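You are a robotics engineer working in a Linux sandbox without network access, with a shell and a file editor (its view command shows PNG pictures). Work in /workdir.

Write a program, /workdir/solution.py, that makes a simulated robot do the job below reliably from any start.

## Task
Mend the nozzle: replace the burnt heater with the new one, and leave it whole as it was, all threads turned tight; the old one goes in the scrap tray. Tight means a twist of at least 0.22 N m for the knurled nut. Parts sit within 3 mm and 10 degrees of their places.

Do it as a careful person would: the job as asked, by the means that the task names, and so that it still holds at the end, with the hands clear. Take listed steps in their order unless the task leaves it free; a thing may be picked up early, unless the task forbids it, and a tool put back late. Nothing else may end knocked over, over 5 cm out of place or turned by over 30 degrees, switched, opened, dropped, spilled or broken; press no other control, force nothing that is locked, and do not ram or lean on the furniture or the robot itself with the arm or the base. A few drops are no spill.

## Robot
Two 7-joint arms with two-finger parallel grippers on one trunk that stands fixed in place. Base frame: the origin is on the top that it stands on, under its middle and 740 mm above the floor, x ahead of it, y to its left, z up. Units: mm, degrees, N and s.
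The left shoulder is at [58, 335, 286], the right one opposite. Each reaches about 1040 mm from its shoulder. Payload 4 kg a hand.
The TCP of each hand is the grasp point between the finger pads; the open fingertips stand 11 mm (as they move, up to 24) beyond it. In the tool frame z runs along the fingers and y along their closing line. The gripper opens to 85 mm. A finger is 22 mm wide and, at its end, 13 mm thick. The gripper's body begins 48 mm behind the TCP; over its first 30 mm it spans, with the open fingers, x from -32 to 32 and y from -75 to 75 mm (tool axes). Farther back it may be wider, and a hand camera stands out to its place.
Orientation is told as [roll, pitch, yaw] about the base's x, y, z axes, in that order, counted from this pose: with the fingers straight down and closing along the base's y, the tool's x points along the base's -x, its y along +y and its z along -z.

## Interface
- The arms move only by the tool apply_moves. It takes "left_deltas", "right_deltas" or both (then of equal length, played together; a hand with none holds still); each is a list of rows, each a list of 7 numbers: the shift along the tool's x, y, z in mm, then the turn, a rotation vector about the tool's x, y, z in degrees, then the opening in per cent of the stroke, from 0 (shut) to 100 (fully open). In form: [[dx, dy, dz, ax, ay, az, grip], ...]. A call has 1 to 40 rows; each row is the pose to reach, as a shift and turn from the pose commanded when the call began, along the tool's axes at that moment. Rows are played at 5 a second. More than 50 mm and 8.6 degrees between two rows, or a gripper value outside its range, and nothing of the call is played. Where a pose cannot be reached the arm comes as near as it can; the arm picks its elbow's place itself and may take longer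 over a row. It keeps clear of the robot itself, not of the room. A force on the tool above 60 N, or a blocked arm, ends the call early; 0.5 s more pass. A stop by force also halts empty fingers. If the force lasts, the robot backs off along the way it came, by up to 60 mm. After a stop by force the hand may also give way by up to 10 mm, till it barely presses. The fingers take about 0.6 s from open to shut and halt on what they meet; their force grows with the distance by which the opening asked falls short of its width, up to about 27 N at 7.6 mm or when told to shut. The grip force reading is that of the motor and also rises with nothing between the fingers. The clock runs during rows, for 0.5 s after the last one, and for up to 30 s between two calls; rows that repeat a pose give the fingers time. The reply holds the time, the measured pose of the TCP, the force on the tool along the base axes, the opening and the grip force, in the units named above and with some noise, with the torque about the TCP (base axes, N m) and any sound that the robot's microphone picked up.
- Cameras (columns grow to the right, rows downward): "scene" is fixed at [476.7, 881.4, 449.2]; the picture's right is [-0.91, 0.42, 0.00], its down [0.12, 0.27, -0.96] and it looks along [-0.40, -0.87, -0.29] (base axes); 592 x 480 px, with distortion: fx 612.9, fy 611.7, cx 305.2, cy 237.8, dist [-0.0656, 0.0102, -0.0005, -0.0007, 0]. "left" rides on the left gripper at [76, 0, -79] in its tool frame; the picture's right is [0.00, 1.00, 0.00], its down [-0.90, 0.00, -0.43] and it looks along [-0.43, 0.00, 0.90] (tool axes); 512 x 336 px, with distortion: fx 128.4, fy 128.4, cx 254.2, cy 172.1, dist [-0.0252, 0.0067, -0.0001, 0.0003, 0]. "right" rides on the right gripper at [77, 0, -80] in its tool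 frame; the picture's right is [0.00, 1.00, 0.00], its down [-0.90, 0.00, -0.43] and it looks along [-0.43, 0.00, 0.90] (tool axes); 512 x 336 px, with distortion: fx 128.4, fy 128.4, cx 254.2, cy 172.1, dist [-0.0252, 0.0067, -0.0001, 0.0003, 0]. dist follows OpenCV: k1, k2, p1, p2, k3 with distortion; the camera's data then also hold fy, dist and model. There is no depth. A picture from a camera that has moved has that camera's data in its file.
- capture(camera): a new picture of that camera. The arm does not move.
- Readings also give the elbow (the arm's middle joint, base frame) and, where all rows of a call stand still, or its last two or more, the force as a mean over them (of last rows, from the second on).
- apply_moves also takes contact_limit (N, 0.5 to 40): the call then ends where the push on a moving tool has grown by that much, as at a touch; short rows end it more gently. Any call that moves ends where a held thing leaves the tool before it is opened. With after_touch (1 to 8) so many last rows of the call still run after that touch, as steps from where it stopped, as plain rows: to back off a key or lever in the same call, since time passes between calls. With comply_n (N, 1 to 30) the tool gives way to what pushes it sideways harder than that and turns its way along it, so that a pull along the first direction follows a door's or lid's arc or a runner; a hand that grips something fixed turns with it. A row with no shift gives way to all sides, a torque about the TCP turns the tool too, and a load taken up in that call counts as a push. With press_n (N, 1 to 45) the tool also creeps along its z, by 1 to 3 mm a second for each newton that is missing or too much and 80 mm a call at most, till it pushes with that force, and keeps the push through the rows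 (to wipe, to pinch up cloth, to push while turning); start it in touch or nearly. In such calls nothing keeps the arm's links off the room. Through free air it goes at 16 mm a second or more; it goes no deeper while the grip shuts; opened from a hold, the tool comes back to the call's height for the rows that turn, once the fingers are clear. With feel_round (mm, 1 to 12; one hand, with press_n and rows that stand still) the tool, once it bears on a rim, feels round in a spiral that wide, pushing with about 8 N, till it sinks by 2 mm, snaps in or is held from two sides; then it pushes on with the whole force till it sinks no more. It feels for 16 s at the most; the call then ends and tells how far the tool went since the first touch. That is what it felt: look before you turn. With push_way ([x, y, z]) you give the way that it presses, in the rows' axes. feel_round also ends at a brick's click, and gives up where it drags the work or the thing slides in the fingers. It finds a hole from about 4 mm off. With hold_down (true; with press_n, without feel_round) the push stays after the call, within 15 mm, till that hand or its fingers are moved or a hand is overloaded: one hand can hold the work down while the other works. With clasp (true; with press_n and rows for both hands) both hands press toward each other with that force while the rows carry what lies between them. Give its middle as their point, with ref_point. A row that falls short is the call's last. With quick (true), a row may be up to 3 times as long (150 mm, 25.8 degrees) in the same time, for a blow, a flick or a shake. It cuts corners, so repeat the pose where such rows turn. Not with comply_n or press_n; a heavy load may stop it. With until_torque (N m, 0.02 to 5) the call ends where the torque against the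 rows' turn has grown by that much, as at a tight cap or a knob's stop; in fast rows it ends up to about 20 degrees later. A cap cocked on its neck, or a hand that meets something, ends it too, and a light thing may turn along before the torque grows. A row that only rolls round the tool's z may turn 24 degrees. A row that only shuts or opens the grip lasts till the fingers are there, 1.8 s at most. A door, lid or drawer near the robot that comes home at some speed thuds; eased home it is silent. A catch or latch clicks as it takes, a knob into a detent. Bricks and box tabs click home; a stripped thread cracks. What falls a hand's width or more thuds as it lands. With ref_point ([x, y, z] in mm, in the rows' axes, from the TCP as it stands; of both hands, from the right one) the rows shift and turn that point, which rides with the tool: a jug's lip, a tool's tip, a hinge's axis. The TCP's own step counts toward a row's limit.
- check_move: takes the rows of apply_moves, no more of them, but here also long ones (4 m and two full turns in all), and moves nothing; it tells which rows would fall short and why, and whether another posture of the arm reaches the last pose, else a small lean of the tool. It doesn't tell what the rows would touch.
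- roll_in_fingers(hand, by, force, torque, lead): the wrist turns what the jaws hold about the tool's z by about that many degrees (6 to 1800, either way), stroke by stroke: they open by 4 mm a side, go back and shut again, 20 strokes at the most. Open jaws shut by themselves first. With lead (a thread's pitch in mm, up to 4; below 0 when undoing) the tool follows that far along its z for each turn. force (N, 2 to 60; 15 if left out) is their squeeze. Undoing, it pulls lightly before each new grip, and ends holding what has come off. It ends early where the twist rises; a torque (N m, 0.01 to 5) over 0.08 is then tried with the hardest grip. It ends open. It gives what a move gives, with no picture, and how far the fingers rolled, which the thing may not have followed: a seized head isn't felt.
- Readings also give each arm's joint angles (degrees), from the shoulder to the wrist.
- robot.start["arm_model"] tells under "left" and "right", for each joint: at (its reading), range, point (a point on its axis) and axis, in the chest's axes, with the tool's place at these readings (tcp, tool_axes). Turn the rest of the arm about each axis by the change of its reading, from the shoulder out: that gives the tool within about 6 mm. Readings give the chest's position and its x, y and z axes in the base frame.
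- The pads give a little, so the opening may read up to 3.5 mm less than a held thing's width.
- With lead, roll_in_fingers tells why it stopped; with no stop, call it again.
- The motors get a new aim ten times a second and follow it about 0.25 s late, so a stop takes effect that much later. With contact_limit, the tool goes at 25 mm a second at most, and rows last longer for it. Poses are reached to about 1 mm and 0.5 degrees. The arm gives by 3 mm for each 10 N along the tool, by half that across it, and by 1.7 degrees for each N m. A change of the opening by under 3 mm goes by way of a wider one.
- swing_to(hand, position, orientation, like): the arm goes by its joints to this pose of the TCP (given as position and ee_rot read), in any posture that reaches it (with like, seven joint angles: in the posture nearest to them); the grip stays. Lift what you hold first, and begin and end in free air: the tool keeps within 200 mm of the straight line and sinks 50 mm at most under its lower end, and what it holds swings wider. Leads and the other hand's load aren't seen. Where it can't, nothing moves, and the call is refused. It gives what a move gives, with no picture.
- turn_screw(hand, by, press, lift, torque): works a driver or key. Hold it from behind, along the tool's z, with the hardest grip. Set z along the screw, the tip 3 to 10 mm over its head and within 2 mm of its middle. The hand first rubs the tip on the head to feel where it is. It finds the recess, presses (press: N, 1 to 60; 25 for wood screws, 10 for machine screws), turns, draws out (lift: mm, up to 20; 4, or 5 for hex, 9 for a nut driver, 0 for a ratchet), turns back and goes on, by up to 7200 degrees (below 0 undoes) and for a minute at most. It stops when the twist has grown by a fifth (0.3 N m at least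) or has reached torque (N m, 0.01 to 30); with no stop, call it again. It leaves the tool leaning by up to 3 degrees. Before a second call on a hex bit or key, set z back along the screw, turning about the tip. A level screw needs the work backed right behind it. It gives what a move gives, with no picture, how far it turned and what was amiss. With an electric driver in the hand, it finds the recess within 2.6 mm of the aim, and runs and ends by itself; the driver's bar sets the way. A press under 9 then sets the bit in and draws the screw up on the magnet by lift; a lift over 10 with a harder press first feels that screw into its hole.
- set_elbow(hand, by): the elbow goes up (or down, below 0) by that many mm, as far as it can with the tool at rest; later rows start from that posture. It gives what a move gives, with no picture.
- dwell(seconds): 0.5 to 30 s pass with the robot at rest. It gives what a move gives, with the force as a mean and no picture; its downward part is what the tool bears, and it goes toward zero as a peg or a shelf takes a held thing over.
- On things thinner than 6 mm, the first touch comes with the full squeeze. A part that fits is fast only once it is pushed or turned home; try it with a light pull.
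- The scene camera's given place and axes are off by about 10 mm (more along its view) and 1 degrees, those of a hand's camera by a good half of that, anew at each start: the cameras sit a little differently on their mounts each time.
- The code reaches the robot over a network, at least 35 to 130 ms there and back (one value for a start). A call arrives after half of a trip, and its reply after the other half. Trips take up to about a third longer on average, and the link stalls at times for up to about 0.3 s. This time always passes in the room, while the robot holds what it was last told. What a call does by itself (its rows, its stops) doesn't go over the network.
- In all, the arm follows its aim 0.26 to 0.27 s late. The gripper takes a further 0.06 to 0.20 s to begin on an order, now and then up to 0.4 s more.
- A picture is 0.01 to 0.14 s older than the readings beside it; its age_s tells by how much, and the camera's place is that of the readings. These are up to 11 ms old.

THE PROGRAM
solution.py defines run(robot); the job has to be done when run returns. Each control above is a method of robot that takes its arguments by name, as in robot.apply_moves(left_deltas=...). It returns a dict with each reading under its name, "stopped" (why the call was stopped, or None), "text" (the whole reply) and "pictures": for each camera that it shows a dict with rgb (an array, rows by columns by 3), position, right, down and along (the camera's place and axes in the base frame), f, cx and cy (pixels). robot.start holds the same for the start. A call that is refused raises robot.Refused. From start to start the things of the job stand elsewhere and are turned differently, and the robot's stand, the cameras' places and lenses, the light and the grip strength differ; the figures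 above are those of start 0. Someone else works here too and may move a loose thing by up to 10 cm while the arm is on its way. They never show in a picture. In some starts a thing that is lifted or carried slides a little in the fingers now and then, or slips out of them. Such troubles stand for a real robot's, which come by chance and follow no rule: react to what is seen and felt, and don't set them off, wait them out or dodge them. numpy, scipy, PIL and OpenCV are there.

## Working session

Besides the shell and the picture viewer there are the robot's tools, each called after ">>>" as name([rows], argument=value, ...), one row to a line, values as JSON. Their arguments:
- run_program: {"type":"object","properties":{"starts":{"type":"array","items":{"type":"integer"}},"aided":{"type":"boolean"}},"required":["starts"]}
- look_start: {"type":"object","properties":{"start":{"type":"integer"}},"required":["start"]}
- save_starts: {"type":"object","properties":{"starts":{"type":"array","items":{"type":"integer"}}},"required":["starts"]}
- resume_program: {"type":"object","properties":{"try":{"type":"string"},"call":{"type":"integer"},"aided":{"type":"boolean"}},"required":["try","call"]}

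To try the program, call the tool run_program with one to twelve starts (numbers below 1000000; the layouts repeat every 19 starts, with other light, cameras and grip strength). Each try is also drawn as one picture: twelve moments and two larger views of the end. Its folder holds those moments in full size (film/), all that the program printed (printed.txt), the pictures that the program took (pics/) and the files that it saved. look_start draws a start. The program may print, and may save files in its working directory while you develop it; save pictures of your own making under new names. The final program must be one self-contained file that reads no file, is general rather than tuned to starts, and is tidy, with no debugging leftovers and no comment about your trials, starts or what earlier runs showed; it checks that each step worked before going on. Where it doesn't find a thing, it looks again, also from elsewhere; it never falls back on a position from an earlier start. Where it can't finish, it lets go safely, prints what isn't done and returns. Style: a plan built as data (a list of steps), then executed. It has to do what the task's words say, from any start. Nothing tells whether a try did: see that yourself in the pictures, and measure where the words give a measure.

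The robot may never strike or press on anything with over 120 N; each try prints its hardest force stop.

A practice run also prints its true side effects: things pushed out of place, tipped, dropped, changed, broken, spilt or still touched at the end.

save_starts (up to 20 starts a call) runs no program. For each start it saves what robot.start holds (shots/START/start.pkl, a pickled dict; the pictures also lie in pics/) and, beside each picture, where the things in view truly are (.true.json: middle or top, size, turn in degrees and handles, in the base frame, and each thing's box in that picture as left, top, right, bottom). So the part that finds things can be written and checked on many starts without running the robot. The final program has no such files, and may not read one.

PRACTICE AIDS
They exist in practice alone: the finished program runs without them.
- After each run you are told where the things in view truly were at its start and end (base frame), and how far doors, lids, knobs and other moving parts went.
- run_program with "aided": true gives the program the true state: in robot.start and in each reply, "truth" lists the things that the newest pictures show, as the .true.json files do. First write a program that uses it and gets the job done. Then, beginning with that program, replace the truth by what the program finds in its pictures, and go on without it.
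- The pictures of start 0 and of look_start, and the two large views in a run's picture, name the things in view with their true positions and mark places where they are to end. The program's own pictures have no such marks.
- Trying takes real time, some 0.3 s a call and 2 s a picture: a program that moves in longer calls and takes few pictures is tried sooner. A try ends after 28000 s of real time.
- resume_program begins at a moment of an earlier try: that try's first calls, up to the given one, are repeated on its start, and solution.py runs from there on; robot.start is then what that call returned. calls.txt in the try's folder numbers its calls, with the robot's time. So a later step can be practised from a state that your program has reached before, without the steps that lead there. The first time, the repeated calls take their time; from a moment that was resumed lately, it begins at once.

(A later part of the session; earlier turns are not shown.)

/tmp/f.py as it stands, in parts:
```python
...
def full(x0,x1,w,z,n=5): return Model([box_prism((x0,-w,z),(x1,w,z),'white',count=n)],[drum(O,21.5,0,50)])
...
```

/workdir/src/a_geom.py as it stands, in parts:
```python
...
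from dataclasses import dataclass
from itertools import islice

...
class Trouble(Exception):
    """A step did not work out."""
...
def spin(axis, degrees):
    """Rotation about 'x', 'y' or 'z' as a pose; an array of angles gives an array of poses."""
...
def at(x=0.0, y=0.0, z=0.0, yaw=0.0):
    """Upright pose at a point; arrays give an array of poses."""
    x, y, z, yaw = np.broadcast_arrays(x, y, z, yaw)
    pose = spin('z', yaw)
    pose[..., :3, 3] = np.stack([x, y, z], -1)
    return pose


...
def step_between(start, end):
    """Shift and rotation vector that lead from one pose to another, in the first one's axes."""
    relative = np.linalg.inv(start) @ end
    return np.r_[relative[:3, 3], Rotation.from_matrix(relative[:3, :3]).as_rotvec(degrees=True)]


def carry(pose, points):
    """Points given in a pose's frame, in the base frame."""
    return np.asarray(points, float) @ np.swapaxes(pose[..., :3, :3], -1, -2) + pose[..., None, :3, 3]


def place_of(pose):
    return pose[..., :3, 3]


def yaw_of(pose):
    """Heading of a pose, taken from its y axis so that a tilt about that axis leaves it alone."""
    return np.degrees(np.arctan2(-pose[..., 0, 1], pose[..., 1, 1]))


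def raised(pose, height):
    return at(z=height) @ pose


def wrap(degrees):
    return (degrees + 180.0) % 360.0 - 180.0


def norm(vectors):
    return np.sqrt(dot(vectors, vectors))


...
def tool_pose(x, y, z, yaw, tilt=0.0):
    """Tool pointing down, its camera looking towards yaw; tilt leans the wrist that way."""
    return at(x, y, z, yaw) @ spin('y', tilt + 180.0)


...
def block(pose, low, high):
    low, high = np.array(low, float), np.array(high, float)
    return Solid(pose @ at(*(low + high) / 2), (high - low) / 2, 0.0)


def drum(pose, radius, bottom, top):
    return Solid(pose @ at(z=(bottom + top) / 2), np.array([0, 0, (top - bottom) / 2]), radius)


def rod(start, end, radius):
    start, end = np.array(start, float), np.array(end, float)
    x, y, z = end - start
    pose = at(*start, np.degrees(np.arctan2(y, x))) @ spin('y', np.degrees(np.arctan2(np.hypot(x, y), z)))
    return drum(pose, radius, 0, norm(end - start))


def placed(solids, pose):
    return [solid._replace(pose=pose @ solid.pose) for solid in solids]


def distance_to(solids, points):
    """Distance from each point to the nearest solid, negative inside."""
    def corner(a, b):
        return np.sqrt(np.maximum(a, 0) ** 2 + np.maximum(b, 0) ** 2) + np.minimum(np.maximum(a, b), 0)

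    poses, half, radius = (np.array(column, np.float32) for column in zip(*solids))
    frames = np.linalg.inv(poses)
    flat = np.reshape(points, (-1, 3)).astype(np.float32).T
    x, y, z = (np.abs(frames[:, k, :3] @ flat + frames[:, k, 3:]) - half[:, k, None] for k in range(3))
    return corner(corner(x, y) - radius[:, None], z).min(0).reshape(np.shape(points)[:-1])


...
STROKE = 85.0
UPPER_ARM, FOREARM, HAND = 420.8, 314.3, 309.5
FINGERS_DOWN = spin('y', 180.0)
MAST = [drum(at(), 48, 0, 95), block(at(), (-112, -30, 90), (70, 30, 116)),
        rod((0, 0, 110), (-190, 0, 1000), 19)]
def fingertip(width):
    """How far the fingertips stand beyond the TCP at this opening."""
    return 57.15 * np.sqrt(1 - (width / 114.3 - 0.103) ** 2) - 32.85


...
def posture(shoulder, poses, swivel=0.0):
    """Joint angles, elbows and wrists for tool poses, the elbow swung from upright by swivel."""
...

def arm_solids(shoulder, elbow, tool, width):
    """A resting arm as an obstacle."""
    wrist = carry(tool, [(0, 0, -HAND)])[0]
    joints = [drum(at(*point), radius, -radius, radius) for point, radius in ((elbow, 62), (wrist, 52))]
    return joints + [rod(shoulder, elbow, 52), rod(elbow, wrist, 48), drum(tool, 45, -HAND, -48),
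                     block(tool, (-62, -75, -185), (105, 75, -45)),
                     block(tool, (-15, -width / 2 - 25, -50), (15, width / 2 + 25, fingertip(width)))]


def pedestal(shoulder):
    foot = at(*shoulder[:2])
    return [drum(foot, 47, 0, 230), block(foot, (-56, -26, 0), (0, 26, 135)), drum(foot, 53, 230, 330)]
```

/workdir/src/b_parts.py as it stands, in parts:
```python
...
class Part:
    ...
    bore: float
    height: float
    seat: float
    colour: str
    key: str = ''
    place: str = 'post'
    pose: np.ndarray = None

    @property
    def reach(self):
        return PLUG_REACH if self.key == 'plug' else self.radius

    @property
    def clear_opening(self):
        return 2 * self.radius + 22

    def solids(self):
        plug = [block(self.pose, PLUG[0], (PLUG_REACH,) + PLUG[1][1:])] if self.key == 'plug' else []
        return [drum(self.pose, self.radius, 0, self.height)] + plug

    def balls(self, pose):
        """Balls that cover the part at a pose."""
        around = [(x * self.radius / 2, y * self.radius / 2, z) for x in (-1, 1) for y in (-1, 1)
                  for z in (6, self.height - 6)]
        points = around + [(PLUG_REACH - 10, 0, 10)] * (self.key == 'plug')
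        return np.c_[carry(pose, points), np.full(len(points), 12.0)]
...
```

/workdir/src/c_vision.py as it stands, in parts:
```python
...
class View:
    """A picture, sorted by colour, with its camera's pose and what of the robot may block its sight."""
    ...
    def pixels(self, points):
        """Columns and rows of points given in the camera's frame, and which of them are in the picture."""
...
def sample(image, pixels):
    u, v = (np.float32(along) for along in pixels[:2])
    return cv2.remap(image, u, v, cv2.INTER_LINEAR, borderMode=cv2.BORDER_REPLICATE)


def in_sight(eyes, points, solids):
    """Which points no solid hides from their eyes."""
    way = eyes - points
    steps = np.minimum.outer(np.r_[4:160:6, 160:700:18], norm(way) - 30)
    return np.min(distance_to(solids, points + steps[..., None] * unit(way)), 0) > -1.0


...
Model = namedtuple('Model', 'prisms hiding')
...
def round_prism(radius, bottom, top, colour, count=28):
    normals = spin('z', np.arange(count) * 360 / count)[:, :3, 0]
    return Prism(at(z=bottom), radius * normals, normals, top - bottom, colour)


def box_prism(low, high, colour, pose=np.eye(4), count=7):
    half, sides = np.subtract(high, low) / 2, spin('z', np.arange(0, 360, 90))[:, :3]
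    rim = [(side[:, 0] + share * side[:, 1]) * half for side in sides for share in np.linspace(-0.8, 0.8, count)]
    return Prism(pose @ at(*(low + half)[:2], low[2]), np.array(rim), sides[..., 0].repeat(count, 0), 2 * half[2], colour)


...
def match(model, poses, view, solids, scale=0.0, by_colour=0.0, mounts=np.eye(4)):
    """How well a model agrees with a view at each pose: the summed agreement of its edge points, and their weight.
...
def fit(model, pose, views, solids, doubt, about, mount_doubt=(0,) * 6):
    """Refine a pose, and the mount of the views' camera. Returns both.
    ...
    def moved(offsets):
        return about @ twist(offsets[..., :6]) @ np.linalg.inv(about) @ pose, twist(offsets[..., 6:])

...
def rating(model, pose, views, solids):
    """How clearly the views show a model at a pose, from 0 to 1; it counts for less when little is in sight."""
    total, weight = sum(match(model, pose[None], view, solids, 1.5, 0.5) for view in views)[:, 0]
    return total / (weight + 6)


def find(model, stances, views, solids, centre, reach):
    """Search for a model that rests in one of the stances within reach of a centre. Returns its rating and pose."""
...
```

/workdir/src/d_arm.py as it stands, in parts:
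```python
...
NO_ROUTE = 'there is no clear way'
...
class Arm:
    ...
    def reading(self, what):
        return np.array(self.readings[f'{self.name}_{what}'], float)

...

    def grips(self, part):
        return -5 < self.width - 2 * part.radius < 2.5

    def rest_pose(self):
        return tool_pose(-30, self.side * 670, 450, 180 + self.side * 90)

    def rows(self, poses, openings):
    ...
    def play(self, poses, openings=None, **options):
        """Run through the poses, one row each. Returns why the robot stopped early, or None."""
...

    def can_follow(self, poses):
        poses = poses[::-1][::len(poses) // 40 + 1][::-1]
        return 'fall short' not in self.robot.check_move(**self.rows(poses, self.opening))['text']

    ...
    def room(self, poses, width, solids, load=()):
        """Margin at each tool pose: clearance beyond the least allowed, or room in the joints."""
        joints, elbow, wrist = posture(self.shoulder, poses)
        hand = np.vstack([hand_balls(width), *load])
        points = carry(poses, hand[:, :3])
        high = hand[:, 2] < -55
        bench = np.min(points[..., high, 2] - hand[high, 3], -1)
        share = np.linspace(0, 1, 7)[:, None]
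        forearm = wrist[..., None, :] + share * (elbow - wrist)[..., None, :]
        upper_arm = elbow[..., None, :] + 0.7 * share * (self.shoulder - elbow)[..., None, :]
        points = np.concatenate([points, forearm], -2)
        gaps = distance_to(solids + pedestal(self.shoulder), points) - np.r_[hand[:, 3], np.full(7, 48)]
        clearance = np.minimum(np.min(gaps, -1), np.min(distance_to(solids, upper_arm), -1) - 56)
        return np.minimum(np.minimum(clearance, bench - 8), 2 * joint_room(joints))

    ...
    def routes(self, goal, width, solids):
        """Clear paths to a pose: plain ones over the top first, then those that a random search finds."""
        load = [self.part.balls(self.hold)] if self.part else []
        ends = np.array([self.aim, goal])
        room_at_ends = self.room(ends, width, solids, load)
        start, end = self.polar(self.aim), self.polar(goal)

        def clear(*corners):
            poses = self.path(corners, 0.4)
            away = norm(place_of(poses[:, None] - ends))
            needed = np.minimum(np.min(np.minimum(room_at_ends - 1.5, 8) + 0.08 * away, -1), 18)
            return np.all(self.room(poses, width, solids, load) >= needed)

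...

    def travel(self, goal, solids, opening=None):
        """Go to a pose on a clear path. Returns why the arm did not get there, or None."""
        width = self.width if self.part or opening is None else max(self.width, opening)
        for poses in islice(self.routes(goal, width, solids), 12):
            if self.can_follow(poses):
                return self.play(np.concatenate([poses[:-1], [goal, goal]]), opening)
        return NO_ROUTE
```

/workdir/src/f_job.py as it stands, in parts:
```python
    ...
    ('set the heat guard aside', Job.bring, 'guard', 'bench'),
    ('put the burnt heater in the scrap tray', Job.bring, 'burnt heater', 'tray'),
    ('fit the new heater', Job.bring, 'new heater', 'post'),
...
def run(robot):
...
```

View /tmp/m.png

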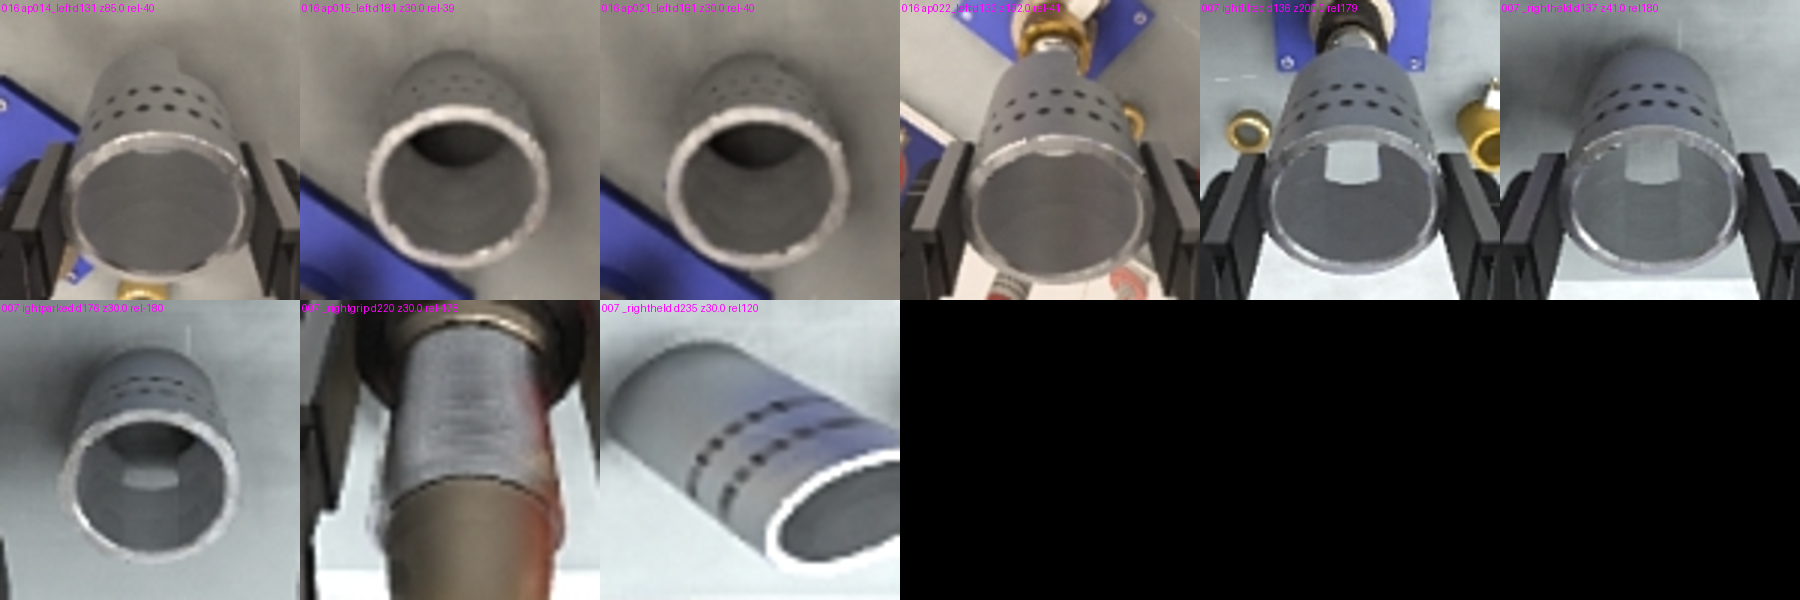

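```bash
cd /workdir; cp -r src /workdir/dev/src_old; git init -q 2>/dev/null; mv src/c_vision.py src/b_vision.py; rm src/b_parts.py; mv src/f_job.py src/g_job.py
cat > src/c_things.py <<'E'


# ---------------------------------------------------------------- the things of the job

POST_TOP = 152.0
PLATE, TRAY, TRAY_FLOOR = (50.0, 60.0, 12.0), (75.0, 60.0, 30.0), 4.0
PLUG_REACH = 44.0
PLUG_TOP = Model([box_prism((22, -8, 19), (37, 8, 19), 'white', count=5)], [drum(at(), 21.5, 0, 50)])
PITCH, THREAD_TURN = 1.5, 1490.0


@dataclass(eq=False)
class Fixture:
    """A thing that the robot does not move: how it looks, and the solids to keep clear of."""
    name: str
    model: Model
    shape: list
    place: str = 'bench'
    pose: np.ndarray = None
    stances = at(yaw=np.arange(0, 360, 15))


def nozzle():
    """The post on its blue plate, x towards the fork that takes the heater's plug."""
    plate = (-PLATE[0], -PLATE[1], 0), PLATE
    flange, fork = drum(at(), 29, 0, 50), block(at(), (0, -14, 42), (42, 14, 66))
    stack = [drum(at(), 25.5, 50, 118), drum(at(), 18.5, 119, 135), drum(at(), 11, 135, POST_TOP)]
    model = Model([box_prism(*plate, 'blue'), round_prism(25.8, 110, 118.6, 'red', 36)], [flange, fork] + stack)
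    return Fixture('nozzle', model, [block(at(), *plate), flange, fork, drum(at(), 15, 0, POST_TOP)], 'post')


def scrap_tray():
    x, y, z = TRAY
    walls = [block(at(yaw=turn), (long - 4, -short, 0), (long, short, z))
             for turn, long, short in ((0, x, y), (90, y, x), (180, x, y), (270, y, x))]
    return Fixture('scrap tray', Model([box_prism((-x, -y, 0), TRAY, 'red')], []), walls)


def leaflet():
    """The leaning board with its blue picture, and the stores behind it; the origin is mid-foot, y points back."""
    face = spin('x', 62)
    model = Model([box_prism((65, 18, 0), (188, 125, 0), 'blue', face),
                   box_prism((-210, 0, 0), (210, 297, 0), 'white', face, 9)], [])
    return Fixture('leaflet', model, [block(face, (-216, 0, -40), (216, 306, 6)), block(at(), (-216, 0, 0), (216, 200, 10)),
                                      block(at(), (-600, 150, 0), (600, 500, 270))])


@dataclass(eq=False)
class Part:
    """A round part that fits over the post. Its pose is the middle of its foot, x towards its plug or slot."""
    name: str
    radius: float
    bore: float
    height: float
    seat: float
    colour: str
    key: str = ''
    place: str = 'post'
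    pose: np.ndarray = None

    def __post_init__(self):
        self.reach = PLUG_REACH if self.key == 'plug' else self.radius
        self.clear_opening = 2 * self.radius + 22
        self.shape = [drum(at(), self.radius, 0, self.height)]
        self.shape += [block(at(), (0, -8, 3), (PLUG_REACH, 8, 19))] * (self.key == 'plug')
        self.model = Model([round_prism(self.radius, 0, self.height, self.colour),
                            round_prism(self.bore, self.height, self.height, '', 16)], [])
        self.stances = np.concatenate([[at()], at(z=self.radius, yaw=np.arange(0, 180, 15)) @ spin('y', 90)])

    @property
    def fallen(self):
        return self.pose[2, 2] < 0.5

    def balls(self, pose):
        """Balls that cover the part at a pose."""
        around = [(x * self.radius / 2, y * self.radius / 2, z) for x in (-1, 1) for y in (-1, 1)
                  for z in (6, self.height - 6)]
        points = around + [(PLUG_REACH - 10, 0, 10)] * (self.key == 'plug')
        return np.c_[carry(pose, points), np.full(len(points), 12.0)]

    def grip(self, tilt):
        """Tool pose that holds the part when it stands at the origin, the camera looking along x."""
        tip = fingertip(2 * self.radius)
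        lowest = max(POST_TOP - 43 - tip - self.seat - 8 * abs(np.sin(np.radians(tilt))), 1.8)
        edge = 11.0 if tilt >= 0 else -11.0
        return tool_pose(edge * np.cos(np.radians(2 * tilt)), 0, lowest, 0, tilt) @ at(edge, 0, -tip)

    def fallen_grip(self, turn, tilt):
        """Tool pose, in the frame of the part as it lies, that holds it across near its top end."""
        x, y, _ = self.pose[:3, 2]
        point = place_of(self.pose @ at(z=max(self.height - 13, self.height / 2)))
        tool = tool_pose(*point, np.degrees(np.arctan2(y, x)) + turn, tilt) @ at(z=8 - fingertip(2 * self.radius))
        return np.linalg.inv(self.pose) @ tool


def things_of_the_job():
    things = [nozzle(), scrap_tray(), leaflet(),
              Part('nut', 18.5, 12.0, 15.0, 119.0, 'yellow'),
              Part('ring', 26.0, 12.8, 9.0, 110.0, 'red'),
              Part('guard', 26.0, 22.5, 60.0, 50.0, 'steel', 'slot'),
              Part('burnt heater', 20.5, 15.5, 50.0, 50.0, 'black', 'plug'),
              Part('new heater', 20.5, 15.5, 50.0, 50.0, 'yellow', 'plug', 'bench')]
    return {thing.name: thing for thing in things}
E
cat > src/e_plan.py <<'E'


# ---------------------------------------------------------------- the bench, and ways to move a part on it

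YAWS = np.arange(0.0, 360.0, 10.0)
TILTS = np.array([0.0, 15.0, -15.0, 30.0, -30.0, 45.0, 60.0])
RIGHTING_GRIPS = [(0, 60), (0, 45), (180, -45), (180, -30), (180, -15)]
UNEXPLORED = block(at(), (-900, -900, 0), (900, 900, 275))
NO_WAY = -1000.0

Move = namedtuple('Move', 'score arm grip goal place')


def hover_height(pose, place):
    """How far a part has to rise from where it stands before it can go sideways."""
    return POST_TOP + 12 - pose[2, 3] if place == 'post' else 55.0


def merit(margin):
    return np.where(margin >= 1, np.minimum(margin, 24) + margin / 50, NO_WAY)


def best_of(moves, purpose):
    move = max(moves, key=lambda move: move.score, default=None)
    if move is None or move.score < NO_WAY / 2:
        raise Trouble(f'no arm has room to {purpose}')
    return move


class Bench:
    """What is known of the things on the bench, and of the room that they leave."""

    def __init__(self, arms):
        self.arms = arms
        self.worker = self.work_yaws = None
        self.things = things_of_the_job()
        self.tray, self.leaflet = self.things['scrap tray'], self.things['leaflet']
        self.bumps, self.barred = [], []

    @property
    def post(self):
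        return self.things['nozzle'].pose

    def seat(self, part):
        return raised(self.post, part.seat)

    def by_post(self, point, within):
        return self.post is not None and norm((point - place_of(self.post))[:2]) < within

    def in_tray(self, part):
        middle = place_of(np.linalg.inv(self.tray.pose) @ part.pose @ at(z=part.height / 2))
        return np.all(np.abs(middle[:2]) < TRAY[:2])

    def solids(self, without=None, over_post=False):
        """All that stands on the bench, but for one thing and, if asked, all that is on the post."""
        solids = MAST + self.bumps + [solid for arm in self.arms for solid in pedestal(arm.shoulder)]
        for thing in self.things.values():
            away = thing is without or thing.place == 'hand' or (over_post and thing.place == 'post')
            solids += placed(thing.shape, thing.pose) if thing.pose is not None and not away else []
        return solids

    def obstacles(self, arm, without=None, over_post=False):
        """The solids and the other arm, which is taken to be at rest."""
        other, = (a for a in self.arms if a is not arm)
        rest = other.rest_pose()
        resting = arm_solids(other.shoulder, posture(other.shoulder, rest)[1], rest) + hand_solids(rest, STROKE)
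        return self.solids(without, over_post) + resting + [UNEXPLORED] * (self.leaflet.pose is None)

    def unless_barred(self, arm, tools, margins):
        """The margins, made negative for poses like those that the arm has failed to reach."""
        for who, tool in self.barred:
            alike = (norm(place_of(tools - tool)[..., :2]) < 30) & (norm(norm((tools - tool)[..., :3, :3])) < 0.55)
            margins = np.where(alike & (who is arm), -1, margins)
        return margins

    def lookout(self, target, distance, used, arms):
        """A move to a pose from which a hand's camera sees a point, away from the camera places used so far."""
        tilts = TILTS[:5, None]
        tools = tool_pose(*target, YAWS, tilts) @ at(z=-distance)
        eyes = place_of(tools @ CAMERA)
        novelty = np.min([norm(eyes - eye) / (distance + 110) for eye in used] + [np.full(eyes.shape[:2], 0.8)], 0)
        seen = in_sight(eyes, target + 0.3 * (eyes - target), self.solids())
        moves = []
        for arm in arms:
            margins = self.unless_barred(arm, tools, arm.room(tools, arm.clear_width, self.obstacles(arm), arm.load))
            scores = merit(margins - 6) + 60 * (novelty + seen) - 0.4 * np.abs(tilts) - 30 * (arm is not self.worker)
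            moves.append(Move(scores.max(), arm, None, tools.reshape(-1, 4, 4)[np.argmax(scores)], None))
        return best_of(moves, 'look from another side')

    def margins(self, arm, part, tools, pose, place):
        """The arm's margin at tool poses that hold a part at about a pose, and on the way up from them."""
        heights = np.linspace(0, hover_height(pose, place), 3 + (place == 'post'))
        way_up = np.array([raised(tools, height) for height in heights])
        margins = arm.room(way_up, part.clear_opening, self.obstacles(arm, part, place == 'post')).min(0)
        return self.unless_barred(arm, tools, margins)

    def grip_scores(self, part, pose, place, arms, tilts):
        """How good each arm, tilt and yaw is for holding a part that stands at a pose."""
        scores = np.full((2, len(TILTS), len(YAWS)), NO_WAY)
        tools = at(*place_of(pose), YAWS) @ np.array([part.grip(tilt) for tilt in TILTS[:tilts]])[:, None]
        for arm in arms:
            cost = 0.3 * np.abs(TILTS[:tilts, None]) + 8 * (arm is not self.worker)
            scores[self.arms.index(arm), :tilts] = merit(self.margins(arm, part, tools, pose, place)) - cost
        return scores

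    def outline(self):
        """Hull of the feet of all that is known to stand on the bench."""
        circle = carry(spin('z', YAWS), [(1.0, 0, 0)])[:, 0]
        corners = np.array([(x, y, 0) for x in (-1, 1) for y in (-1, 1)])
        feet = [arm.shoulder + 47 * circle for arm in self.arms]
        feet += [48 * circle, carry(self.post, corners * PLATE), carry(self.tray.pose, corners * TRAY),
                 carry(self.leaflet.pose, corners * (210, 0, 0))]
        return cv2.convexHull(np.vstack(feet)[:, :2].astype(np.float32))

    def spots(self, part, place):
        """Spots in the tray or on the bench where a part can stand, each with its cost, the best first."""
        if place == 'tray':
            return [(self.tray.pose @ at(x, y, TRAY_FLOOR), np.hypot(x, y) / 5) for x in (0, -20, 20) for y in (0, -6, 6)]
        steps = np.arange(-360, 361, 12.0)
        spots = carry(self.post, [(x, y, 0) for x in steps for y in steps])
        outline = self.outline()
        inside = np.array([cv2.pointPolygonTest(outline, (x, y), True) for x, y, _ in spots]) - part.radius
        solids = self.solids(part) + [block(self.tray.pose, np.negative(TRAY), TRAY)]
        gap = np.min([distance_to(solids, spots + (0, 0, z)) for z in (3, 50, 100)], 0) - part.reach
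        cost = 0.04 * norm(spots - place_of(self.post)) - 0.4 * np.minimum(gap, 32) - 0.2 * np.minimum(inside, 30)
        chosen = []
        for index in np.argsort(cost):
            if gap[index] > 10 and inside[index] > -20 and all(norm(spots[index] - spots[k]) > 30 for k in chosen):
                chosen.append(index)
        return [(at(*spots[index]), cost[index] - cost[chosen[0]]) for index in chosen[:45]]

    def settings_down(self, arm, part, grip, place):
        """Moves that stand a part, held with a given grip, in the tray or on the bench."""
        moves = []
        for spot, cost in self.spots(part, place):
            goals = spot @ at(yaw=YAWS)
            turning = np.abs(wrap(yaw_of(goals @ grip) - yaw_of(arm.aim))) / 90
            scores = merit(self.margins(arm, part, goals @ grip, spot, place)) - cost - turning
            moves.append(Move(scores.max(), arm, grip, goals[np.argmax(scores)], place))
        return moves

    def move_from_hand(self, arm, place):
        """The best move for a part that is held already: to the tray if that is its place, or else to the bench."""
        grip, places = np.linalg.inv(arm.hold), ['bench'] + ['tray'] * (place == 'tray')
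        moves = [move._replace(score=move.score + 100 * (where == place))
                 for where in places for move in self.settings_down(arm, arm.part, grip, where)]
        return best_of(moves, f'put the {arm.part.name} down')

    def righting_move(self, part):
        """The best move that stands a fallen part up again."""
        moves = []
        for arm, (turn, tilt) in product(self.arms, RIGHTING_GRIPS):
            grip = part.fallen_grip(turn, tilt)
            first = merit(self.margins(arm, part, part.pose @ grip, part.pose, 'bench')) - 8 * (arm is not self.worker)
            if first > NO_WAY / 2:
                moves += [move._replace(score=min(move.score, first) + (move.score + first) / 10)
                          for move in self.settings_down(arm, part, grip, 'bench')]
        return best_of(moves, f'stand the {part.name} up')

    def goals(self, part, place):
        """Where the part may end, each with the scores of the grips there."""
        if place == 'post':
            scores = self.grip_scores(part, self.seat(part), place, [self.worker], 1)
            plug_hidden = np.interp(np.abs(wrap(YAWS - yaw_of(self.post))), (55, 56, 110), (-NO_WAY, 10, 0))
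            return [(self.seat(part), scores - plug_hidden * (part.key == 'plug'))]
        arms, tilts = (self.arms, len(TILTS)) if place == 'tray' else ([self.worker], 1)
        return [(spot, self.grip_scores(part, spot, place, arms, tilts) - cost) for spot, cost in self.spots(part, place)]

    def next_move(self, part, place):
        """The best move that brings a part to its place, or else to a spot from which it can be brought there."""
        def hops(start, end):
            """Scores by turn of the part, arm, tilt and yaw at the start."""
            turns = np.arange(len(YAWS))
            return np.array([np.minimum(start, np.roll(end, -k, -1)) - abs(wrap(YAWS[k])) / 90 for k in turns])

        def best(scores, goal, goal_place):
            turn, arm, tilt, yaw = np.unravel_index(np.argmax(scores), scores.shape)
            grip = spin('z', YAWS[yaw] - yaw_of(part.pose)) @ part.grip(TILTS[tilt])
            if not (keyed and goal_place == 'post'):
                goal = at(*place_of(goal), yaw_of(part.pose) + YAWS[turn])
            return Move(scores.max(), self.arms[arm], grip, goal, goal_place)

        if part.fallen:
            return self.righting_move(part)
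        keyed = bool(part.key) and place == 'post'
        needed = round((yaw_of(self.post) - yaw_of(part.pose)) / 10) % len(YAWS)
        allowed = np.where(keyed & (np.arange(len(YAWS)) != needed), NO_WAY, 0.0)
        arms, tilts = ([self.worker], 1) if part.place == 'post' else (self.arms, len(TILTS))
        start = self.grip_scores(part, part.pose, part.place, arms, tilts)
        goals = self.goals(part, place)
        moves = [best(hops(start, end) + allowed[:, None, None, None], goal, place) for goal, end in goals]
        if max(move.score for move in moves) < 0:
            ends = np.max([end for _, end in goals], 0)
            for spot, cost in self.spots(part, 'bench'):
                middle = self.grip_scores(part, spot, 'bench', self.arms, len(TILTS))
                onward = hops(middle, ends).max((1, 2, 3))
                onward = np.roll(onward[::-1], needed + 1) if keyed else np.full(len(YAWS), onward.max())
                first = hops(start, middle)
                both = np.minimum(first, onward[:, None, None, None]) + (first + onward[:, None, None, None]) / 10
                moves.append(best(both - cost / 2 - 14, spot, 'bench'))
        return best_of(moves, f'bring the {part.name} to the {place}')

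    def choose_worker(self):
        """Take the arm with the most room at the post, and note the yaws through which it can turn there."""
        nut, runs = self.things['nut'], []
        tools = at(*place_of(self.seat(nut)), YAWS) @ nut.grip(0)
        for arm in self.arms:
            margins = np.minimum(self.margins(arm, nut, tools, self.seat(nut), 'post'), 40)
            runs += [(arm, first, np.roll(margins, -k)[:count])
                     for k, first in enumerate(YAWS) for count in range(6, 28)]
        self.worker, first, margins = max(runs, key=lambda run: np.sum(run[2]) if min(run[2]) >= 4 else min(run[2]))
        if min(margins) < 1:
            raise Trouble('neither arm has room to work on the nozzle')
        self.work_yaws = first + YAWS[:len(margins)]
E
cat > src/f_eyes.py <<'E'


# ---------------------------------------------------------------- seeing the things

SEEN = 0.3
MOUNT_DOUBT = (3.5, 3.5, 3.5, 0.4, 0.4, 0.4)


class Eyes:
    """The cameras, how they are mounted, and the views taken since anything last moved."""

    def __init__(self, robot, bench):
        self.robot, self.bench = robot, bench
        self.mounts, self.views = {}, []

    def look(self, camera):
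        blockers = []
        for arm in self.bench.arms:
            blockers += arm_solids(arm.shoulder, arm.reading('elbow'), arm.pose)
            blockers += (finger_solids if arm.name == camera else hand_solids)(arm.pose, arm.width)
        picture = self.robot.capture(camera=camera)['pictures'][camera]
        self.views.append(View(camera, picture, self.mounts.get(camera, np.eye(4)), blockers))

    def look_afresh(self, camera):
        self.views = []
        self.look(camera)

    def measure_nozzle(self, camera, movable):
        """Find how a camera is mounted from its views of the nozzle and, if asked, where exactly that stands."""
        post = self.bench.things['nozzle']
        views, solids = [view for view in self.views if view.camera == camera], self.bench.solids(over_post=True)
        doubt = np.multiply((6, 6, 0, 0, 0, 3), movable)
        pose, mount = fit(post.model, post.pose, views, solids, doubt, post.pose, MOUNT_DOUBT)
        for view in views:
            view.frame = view.frame @ mount
        self.mounts[camera] = self.mounts.get(camera, np.eye(4)) @ mount
        if movable:
            if rating(post.model, pose, views, solids) < 1.5 * SEEN:
                raise Trouble('the pictures of the nozzle do not agree')
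            post.pose = max(pose, pose @ at(yaw=180), key=lambda way: self.plate_shown(way, views))

    def plate_shown(self, pose, views):
        """How well the blue in the views agrees with the parts of the plate that the nozzle's fork leaves in sight."""
        points = carry(pose, [(x, y, PLATE[2]) for x in range(-45, 46, 5) for y in range(-55, 56, 5)])
        hiding, total = placed(self.bench.things['nozzle'].model.hiding, pose), 0.0
        for view in views:
            blue = sample(view.maps['blue'], view.pixels(carry(np.linalg.inv(view.frame), points[None])))
            total += np.sum((blue - 0.5) * in_sight(place_of(view.frame), points, hiding + view.blockers))
        return total

    def with_plug(self, part, pose):
        """A standing heater's pose, turned to where the nearest views show its plug; None if they do not."""
        views = sorted(self.views, key=lambda view: norm(place_of(view.frame - pose)))[:4]
        solids, turns = self.bench.solids(part, part.place == 'post'), np.arange(0, 360, 5)
        totals, weights = np.hstack([sum(match(PLUG_TOP, pose @ at(yaw=[turn]), view, solids, 1.5, 0.8) for view in views)
                                     for turn in turns])
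        evidence = totals - 0.2 * weights
        turn = turns[np.argmax(evidence)]
        if evidence.max() < evidence[np.abs(wrap(turns - turn)) > 30].max(initial=0) + 2:
            return None
        return fit(PLUG_TOP, pose @ at(yaw=turn), views, solids, (0, 0, 0, 0, 0, 2.5), pose)[0]

    def on_post(self, part):
        """The rating and pose of a part if it has dropped over the post."""
        solids = self.bench.solids(part)
        poses = at(*place_of(self.bench.post)[:2], np.arange(part.seat, POST_TOP - 10, 1.5), yaw_of(self.bench.post))
        pose = poses[np.argmax(sum(match(part.model, poses, view, solids, 1.5, 0.5)[0] for view in self.views))]
        return rating(part.model, pose, self.views, solids), pose

    def locate(self, thing, near):
        """Search the views for a thing, far and wide round a point. Returns whether its pose is now known."""
        solids = self.bench.solids(thing, thing.name == 'nozzle')
        grade, pose, place = *find(thing.model, thing.stances, self.views, solids, near, 600), 'bench'
        if isinstance(thing, Part) and self.bench.by_post(near, 25) and thing.dropped:
            grade, pose, place = max((grade, pose, place), (*self.on_post(thing), 'post'), key=lambda guess: guess[0])
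        if grade < SEEN:
            return False
        thing.pose = pose
        if isinstance(thing, Part):
            thing.place = 'tray' if self.bench.tray.pose is not None and self.bench.in_tray(thing) else place
            if thing.name == 'new heater' and not thing.fallen:
                turned = self.with_plug(thing, pose)
                thing.pose = pose if turned is None else turned
                return turned is not None
        return True

    def confirm(self, thing):
        """Correct a thing's pose by the newest views. Returns whether they show it about there."""
        solids, body = self.bench.solids(thing), thing.model.prisms[0]
        turnable = thing is self.bench.tray or thing.fallen
        middle = at(*place_of(thing.pose @ body.pose @ at(z=body.height / 2)))
        pose, _ = fit(thing.model, thing.pose, self.views, solids, (3.5, 3.5, 0, 0, 0, 5 * turnable), middle)
        if rating(thing.model, pose, self.views, solids) < SEEN:
            return False
        turned = self.with_plug(thing, pose) if thing.name == 'new heater' and not thing.fallen else None
        thing.pose = pose if turned is None else turned
        return True

    def check_hold(self, arm):
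        """See how a part sits in the fingers, and correct the arm's hold if it has slid."""
        self.look_afresh(arm.name)
        part, tool = arm.part, arm.pose
        pads = tool @ at(z=fingertip(arm.width) - 8)
        pose, _ = fit(part.model, tool @ arm.hold, self.views, [], (3, 0, 4, 0, 4, 0), pads)
        if rating(part.model, pose, self.views, []) < SEEN:
            return
        slide = step_between(tool @ arm.hold, pose)
        if norm(slide[:3]) < 1.5 and norm(slide[3:]) < 3:
            pose = tool @ arm.hold
        turned = self.with_plug(part, pose) if part.name == 'new heater' else None
        arm.hold = np.linalg.inv(tool) @ (pose if turned is None else turned)
E
python - <<'E'
s=open('/workdir/src/a_geom.py').read()
s=s.replace("from itertools import islice","from itertools import islice, product")
a=s.index("def arm_solids("); b=s.index("def pedestal(")
s=s[:a]+'''def arm_solids(shoulder, elbow, tool):
    wrist = place_of(tool @ at(z=-HAND))
    joints = [drum(at(*point), radius, -radius, radius) for point, radius in ((elbow, 62), (wrist, 52))]
    return joints + [rod(shoulder, elbow, 52), rod(elbow, wrist, 48), drum(tool, 45, -HAND, -60)]


def finger_solids(tool, width):
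    tip, half = fingertip(width), width / 2
    finger = [block(at(), (-13, half - 1, tip - 45), (13, half + 15, tip + 2)),
              block(at(), (-21, half + 3, -60), (21, half + 35, tip - 36))]
    return placed(finger + placed(finger, at(yaw=180)) + [block(at(), (-32, -70, -80), (32, 70, -48))], tool)


def hand_solids(tool, width):
    return [block(tool, (-62, -75, -185), (105, 75, -45)),
            block(tool, (-15, -width / 2 - 25, -50), (15, width / 2 + 25, fingertip(width)))]


'''+s[b:]
s=s.replace("FINGERS_DOWN = spin('y', 180.0)\n","FINGERS_DOWN, CAMERA = spin('y', 180.0), at(76, 0, -79)\n")
open('/workdir/src/a_geom.py','w').write(s)
s=open('/workdir/src/d_arm.py').read()
s=s.replace('''    def grips(self, part):''','''    @property
    def load(self):
        return [self.part.balls(self.hold)] if self.part else []

    @property
    def clear_width(self):
        """The opening for looking round."""
        return self.width if self.part else 65.0

    def grips(self, part):''')
s=s.replace('''    def can_follow(self, poses):
        poses = poses[::-1][::len(poses) // 40 + 1][::-1]
        return 'fall short' not in self.robot.check_move(**self.rows(poses, self.opening))['text']''','''    def can_follow(self, poses, opening):
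        poses = poses[::-1][::len(poses) // 40 + 1][::-1]
        return 'fall short' not in self.robot.check_move(**self.rows(poses, opening))['text']''')
s=s.replace("distance_to(solids + pedestal(self.shoulder), points)","distance_to(solids, points)")
s=s.replace("""        clearance = np.minimum(np.min(gaps, -1), np.min(distance_to(solids, upper_arm), -1) - 56)
""","""        others = [solid for solid in solids if norm((place_of(solid.pose) - self.shoulder)[:2]) > 40]
        clearance = np.minimum(np.min(gaps, -1), np.min(distance_to(others, upper_arm), -1) - 56)
""")
s=s.replace("""        load = [self.part.balls(self.hold)] if self.part else []
        ends = np.array([self.aim, goal])
""","""        ends, load = np.array([self.aim, goal]), self.load
""")
a=s.index("    def travel(self, goal")
s=s[:a]+'''    def travel(self, goal, solids, opening):
        """Go to a pose on a clear path, empty fingers taking the opening. Returns why it did not get there, or None."""
        width, opening = (self.width, self.opening) if self.part else (max(self.width, opening), opening)
        for poses in islice(self.routes(goal, width, solids), 8):
            if self.can_follow(poses, opening):
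                return self.play(np.concatenate([poses[:-1], [goal, goal]]), opening)
        return NO_ROUTE
'''
open('/workdir/src/d_arm.py','w').write(s)
E
grep -n "press_n\|until_torque" dev/e*.py | head; grep -h "STOP\|tight" runs/009_start7/*.txt runs/008_start7/*.txt | cut -c1-220 | head -30
```

```text
dev/e4.py:12:        mv('turn',[[0,0,-1.5*15*i/360,0,0,-15*i,0] for i in range(1,7)],until_torque=0.3)
dev/e7.py:12:        r=S('turn %d'%k,mv([[0,0,(1.0 if k<2 else 0)+1.5*15*i/360,0,0,15*i,0] for i in range(1,7)],until_torque=0.15))
go [131.  100.5 175. ] [ 0.  0. 90.] -> 182.1 [131.5, 99.8, 175.2] [0.0, -0.3, 90.2] F [0.1, 0.4, -0.7] T [0.0, -0.02, 0.01] w 36.8 43.2 q [39.8, 44.0, -69.1, 98.9, 44.2, 68.8, 149.2] STOP None
go [131.  100.5 140. ] [ 0.  0. 90.] -> 185.0 [131.7, 100.4, 158.7] [0.0, -0.2, 89.7] F [-0.8, -0.5, 0.2] T [-0.01, 0.01, 0.0] w 36.8 43.0 q [40.6, 45.2, -67.7, 100.1, 45.6, 66.9, 147.8] STOP stopped in row 11 (right han
tight [130.2, 100.3, 152.6] [0.4, -0.1, 88.3] F [-1.6, 1.8, 1.9] T [0.13, 0.35, 0.05]  [(126.0, 77.0, 0)]
tight [130.2, 100.2, 152.5] [0.5, -0.1, 85.5] F [-2.4, 2.3, 0.1] T [-0.12, -0.4, 0.47]  [(126.0, 75.0, 0)]
tight [130.2, 100.1, 152.5] [0.4, -0.1, 82.8] F [-1.9, 0.7, 0.4] T [-0.08, -0.26, 0.32]  [(126.0, 72.0, 0)]
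tight [130.2, 100.0, 152.5] [0.3, -0.1, 80.0] F [-3.3, 2.2, 0.5] T [-0.09, -0.16, 0.74]  [(126.0, 70.0, 0)]
tight [130.1, 99.9, 152.3] [0.4, -0.1, 77.2] F [-1.7, -0.4, 1.5] T [-0.09, -0.17, 0.69]  [(126.0, 68.0, 0)]
tight [130.3, 100.8, 152.3] [0.3, 0.2, 73.6] F [-1.4, -0.8, 0.4] T [-0.08, -0.12, 0.62]  [(126.0, 68.0, 0)]
tight [130.4, 100.7, 152.3] [0.5, 0.1, 70.8] F [-3.8, 0.3, -0.5] T [-0.08, -0.12, 0.55]  [(126.0, 68.0, 0)]
tight [130.3, 100.4, 152.3] [0.4, 0.1, 67.8] F [-3.3, -0.5, 0.6] T [0.07, 0.19, 0.47]  [(126.0, 68.0, 0)]
tight [130.4, 100.0, 152.3] [0.3, 0.1, 64.4] F [-1.3, 0.5, 0.1] T [-0.05, -0.12, 0.41]  [(126.0, 68.0, 0)]
tight [130.4, 100.0, 152.3] [0.3, 0.2, 61.4] F [-4.0, -0.7, 0.2] T [-0.09, -0.12, 0.28]  [(126.0, 68.0, 0)]
tight [130.6, 100.2, 152.3] [0.4, 0.1, 58.1] F [-2.9, 1.1, -0.2] T [-0.05, -0.07, 0.23]  [(126.0, 68.0, 0)]
tight [130.6, 100.2, 152.3] [0.4, 0.1, 55.0] F [-2.8, 1.5, 0.0] T [0.17, 0.27, -0.13]  [(126.0, 68.0, 0)]
tight [130.7, 100.4, 152.2] [0.3, 0.1, 52.5] F [-2.9, 0.8, 2.7] T [-0.06, -0.02, 0.51]  [(126.0, 68.0, 0)]
tight [130.7, 100.2, 152.2] [0.5, 0.2, 50.1] F [-3.5, 1.5, -0.3] T [0.01, 0.04, 0.77]  [(126.0, 68.0, 0)]
tight [130.6, 100.2, 152.1] [0.4, 0.0, 47.2] F [-2.1, 0.2, 0.6] T [0.03, 0.09, 0.77]  [(126.0, 67.0, 0)]
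tight [130.8, 100.3, 152.0] [0.5, -0.1, 44.1] F [-3.3, 2.1, 0.4] T [-0.13, -0.1, 0.63]  [(126.0, 67.0, 0)]
tight [130.8, 100.5, 151.9] [0.2, 0.1, 40.8] F [-2.2, 0.7, 0.7] T [0.21, 0.22, 0.51]  [(126.0, 67.0, 0)]
tight [130.6, 100.3, 151.8] [0.3, 0.1, 37.7] F [-1.1, 1.7, -0.9] T [-0.14, -0.14, 0.43]  [(126.0, 67.0, 0)]
tight [130.5, 100.2, 151.8] [0.3, 0.1, 34.5] F [0.4, -1.1, 1.5] T [0.11, 0.1, 0.35]  [(126.0, 67.0, 0)]
tight [130.7, 100.3, 151.8] [0.2, 0.1, 31.1] F [0.2, 0.2, -0.1] T [0.25, 0.16, 0.29]  [(126.0, 67.0, 0)]
tight [130.4, 100.1, 151.8] [0.2, 0.1, 28.1] F [0.1, 0.8, -0.2] T [0.21, 0.16, 0.19]  [(126.0, 67.0, 0)]
tight [130.6, 100.2, 151.9] [0.3, 0.2, 25.1] F [-2.2, 2.9, -0.7] T [0.13, 0.12, 0.15]  [(126.0, 67.0, 0)]
tight [130.6, 100.0, 151.9] [0.4, 0.2, 22.4] F [-0.8, 4.1, 0.4] T [-0.32, -0.13, 0.2]  [(126.0, 67.0, 0)]
tight [130.0, 99.8, 151.8] [0.4, 0.2, 20.1] F [-2.8, 0.4, 0.3] T [0.31, 0.11, 0.59]  [(126.0, 67.0, 0)]
go [130.6 100.1 190. ] [0. 0. 0.] -> 262.8 [129.9, 99.9, 189.6] [0.1, 0.2, -0.1] F [-0.2, 0.8, -1.9] T [0.0, 0.03, 0.0] w 40.8 42.5 q [48.8, 32.5, -48.4, 97.7, 26.8, 62.0, 74.4] STOP None
go [130.6 100.1 190. ] [0. 0. 0.] -> 263.9 [130.2, 100.5, 190.1] [0.0, 0.0, 0.1] F [0.8, 0.1, -1.8] T [0.01, 0.02, 0.02] w 40.8 42.0 q [49.0, 32.5, -48.3, 97.5, 27.0, 62.3, 74.4] STOP None
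go [130.6 100.1 190. ] [0. 0. 0.] -> 264.9 [131.3, 100.1, 190.3] [0.0, 0.0, 0.1] F [0.4, -0.4, -1.5] T [0.02, -0.01, -0.01] w 40.8 42.7 q [48.8, 32.5, -48.3, 97.5, 27.0, 62.3, 74.6] STOP None
go [130.6 100.1 190. ] [0. 0. 0.] -> 265.9 [130.5, 100.6, 189.7] [0.0, 0.0, 0.1] F [0.2, 1.2, -1.2] T [0.02, 0.04, -0.01] w 40.8 42.5 q [49.0, 32.6, -48.3, 97.5, 27.0, 62.2, 74.4] STOP None
```

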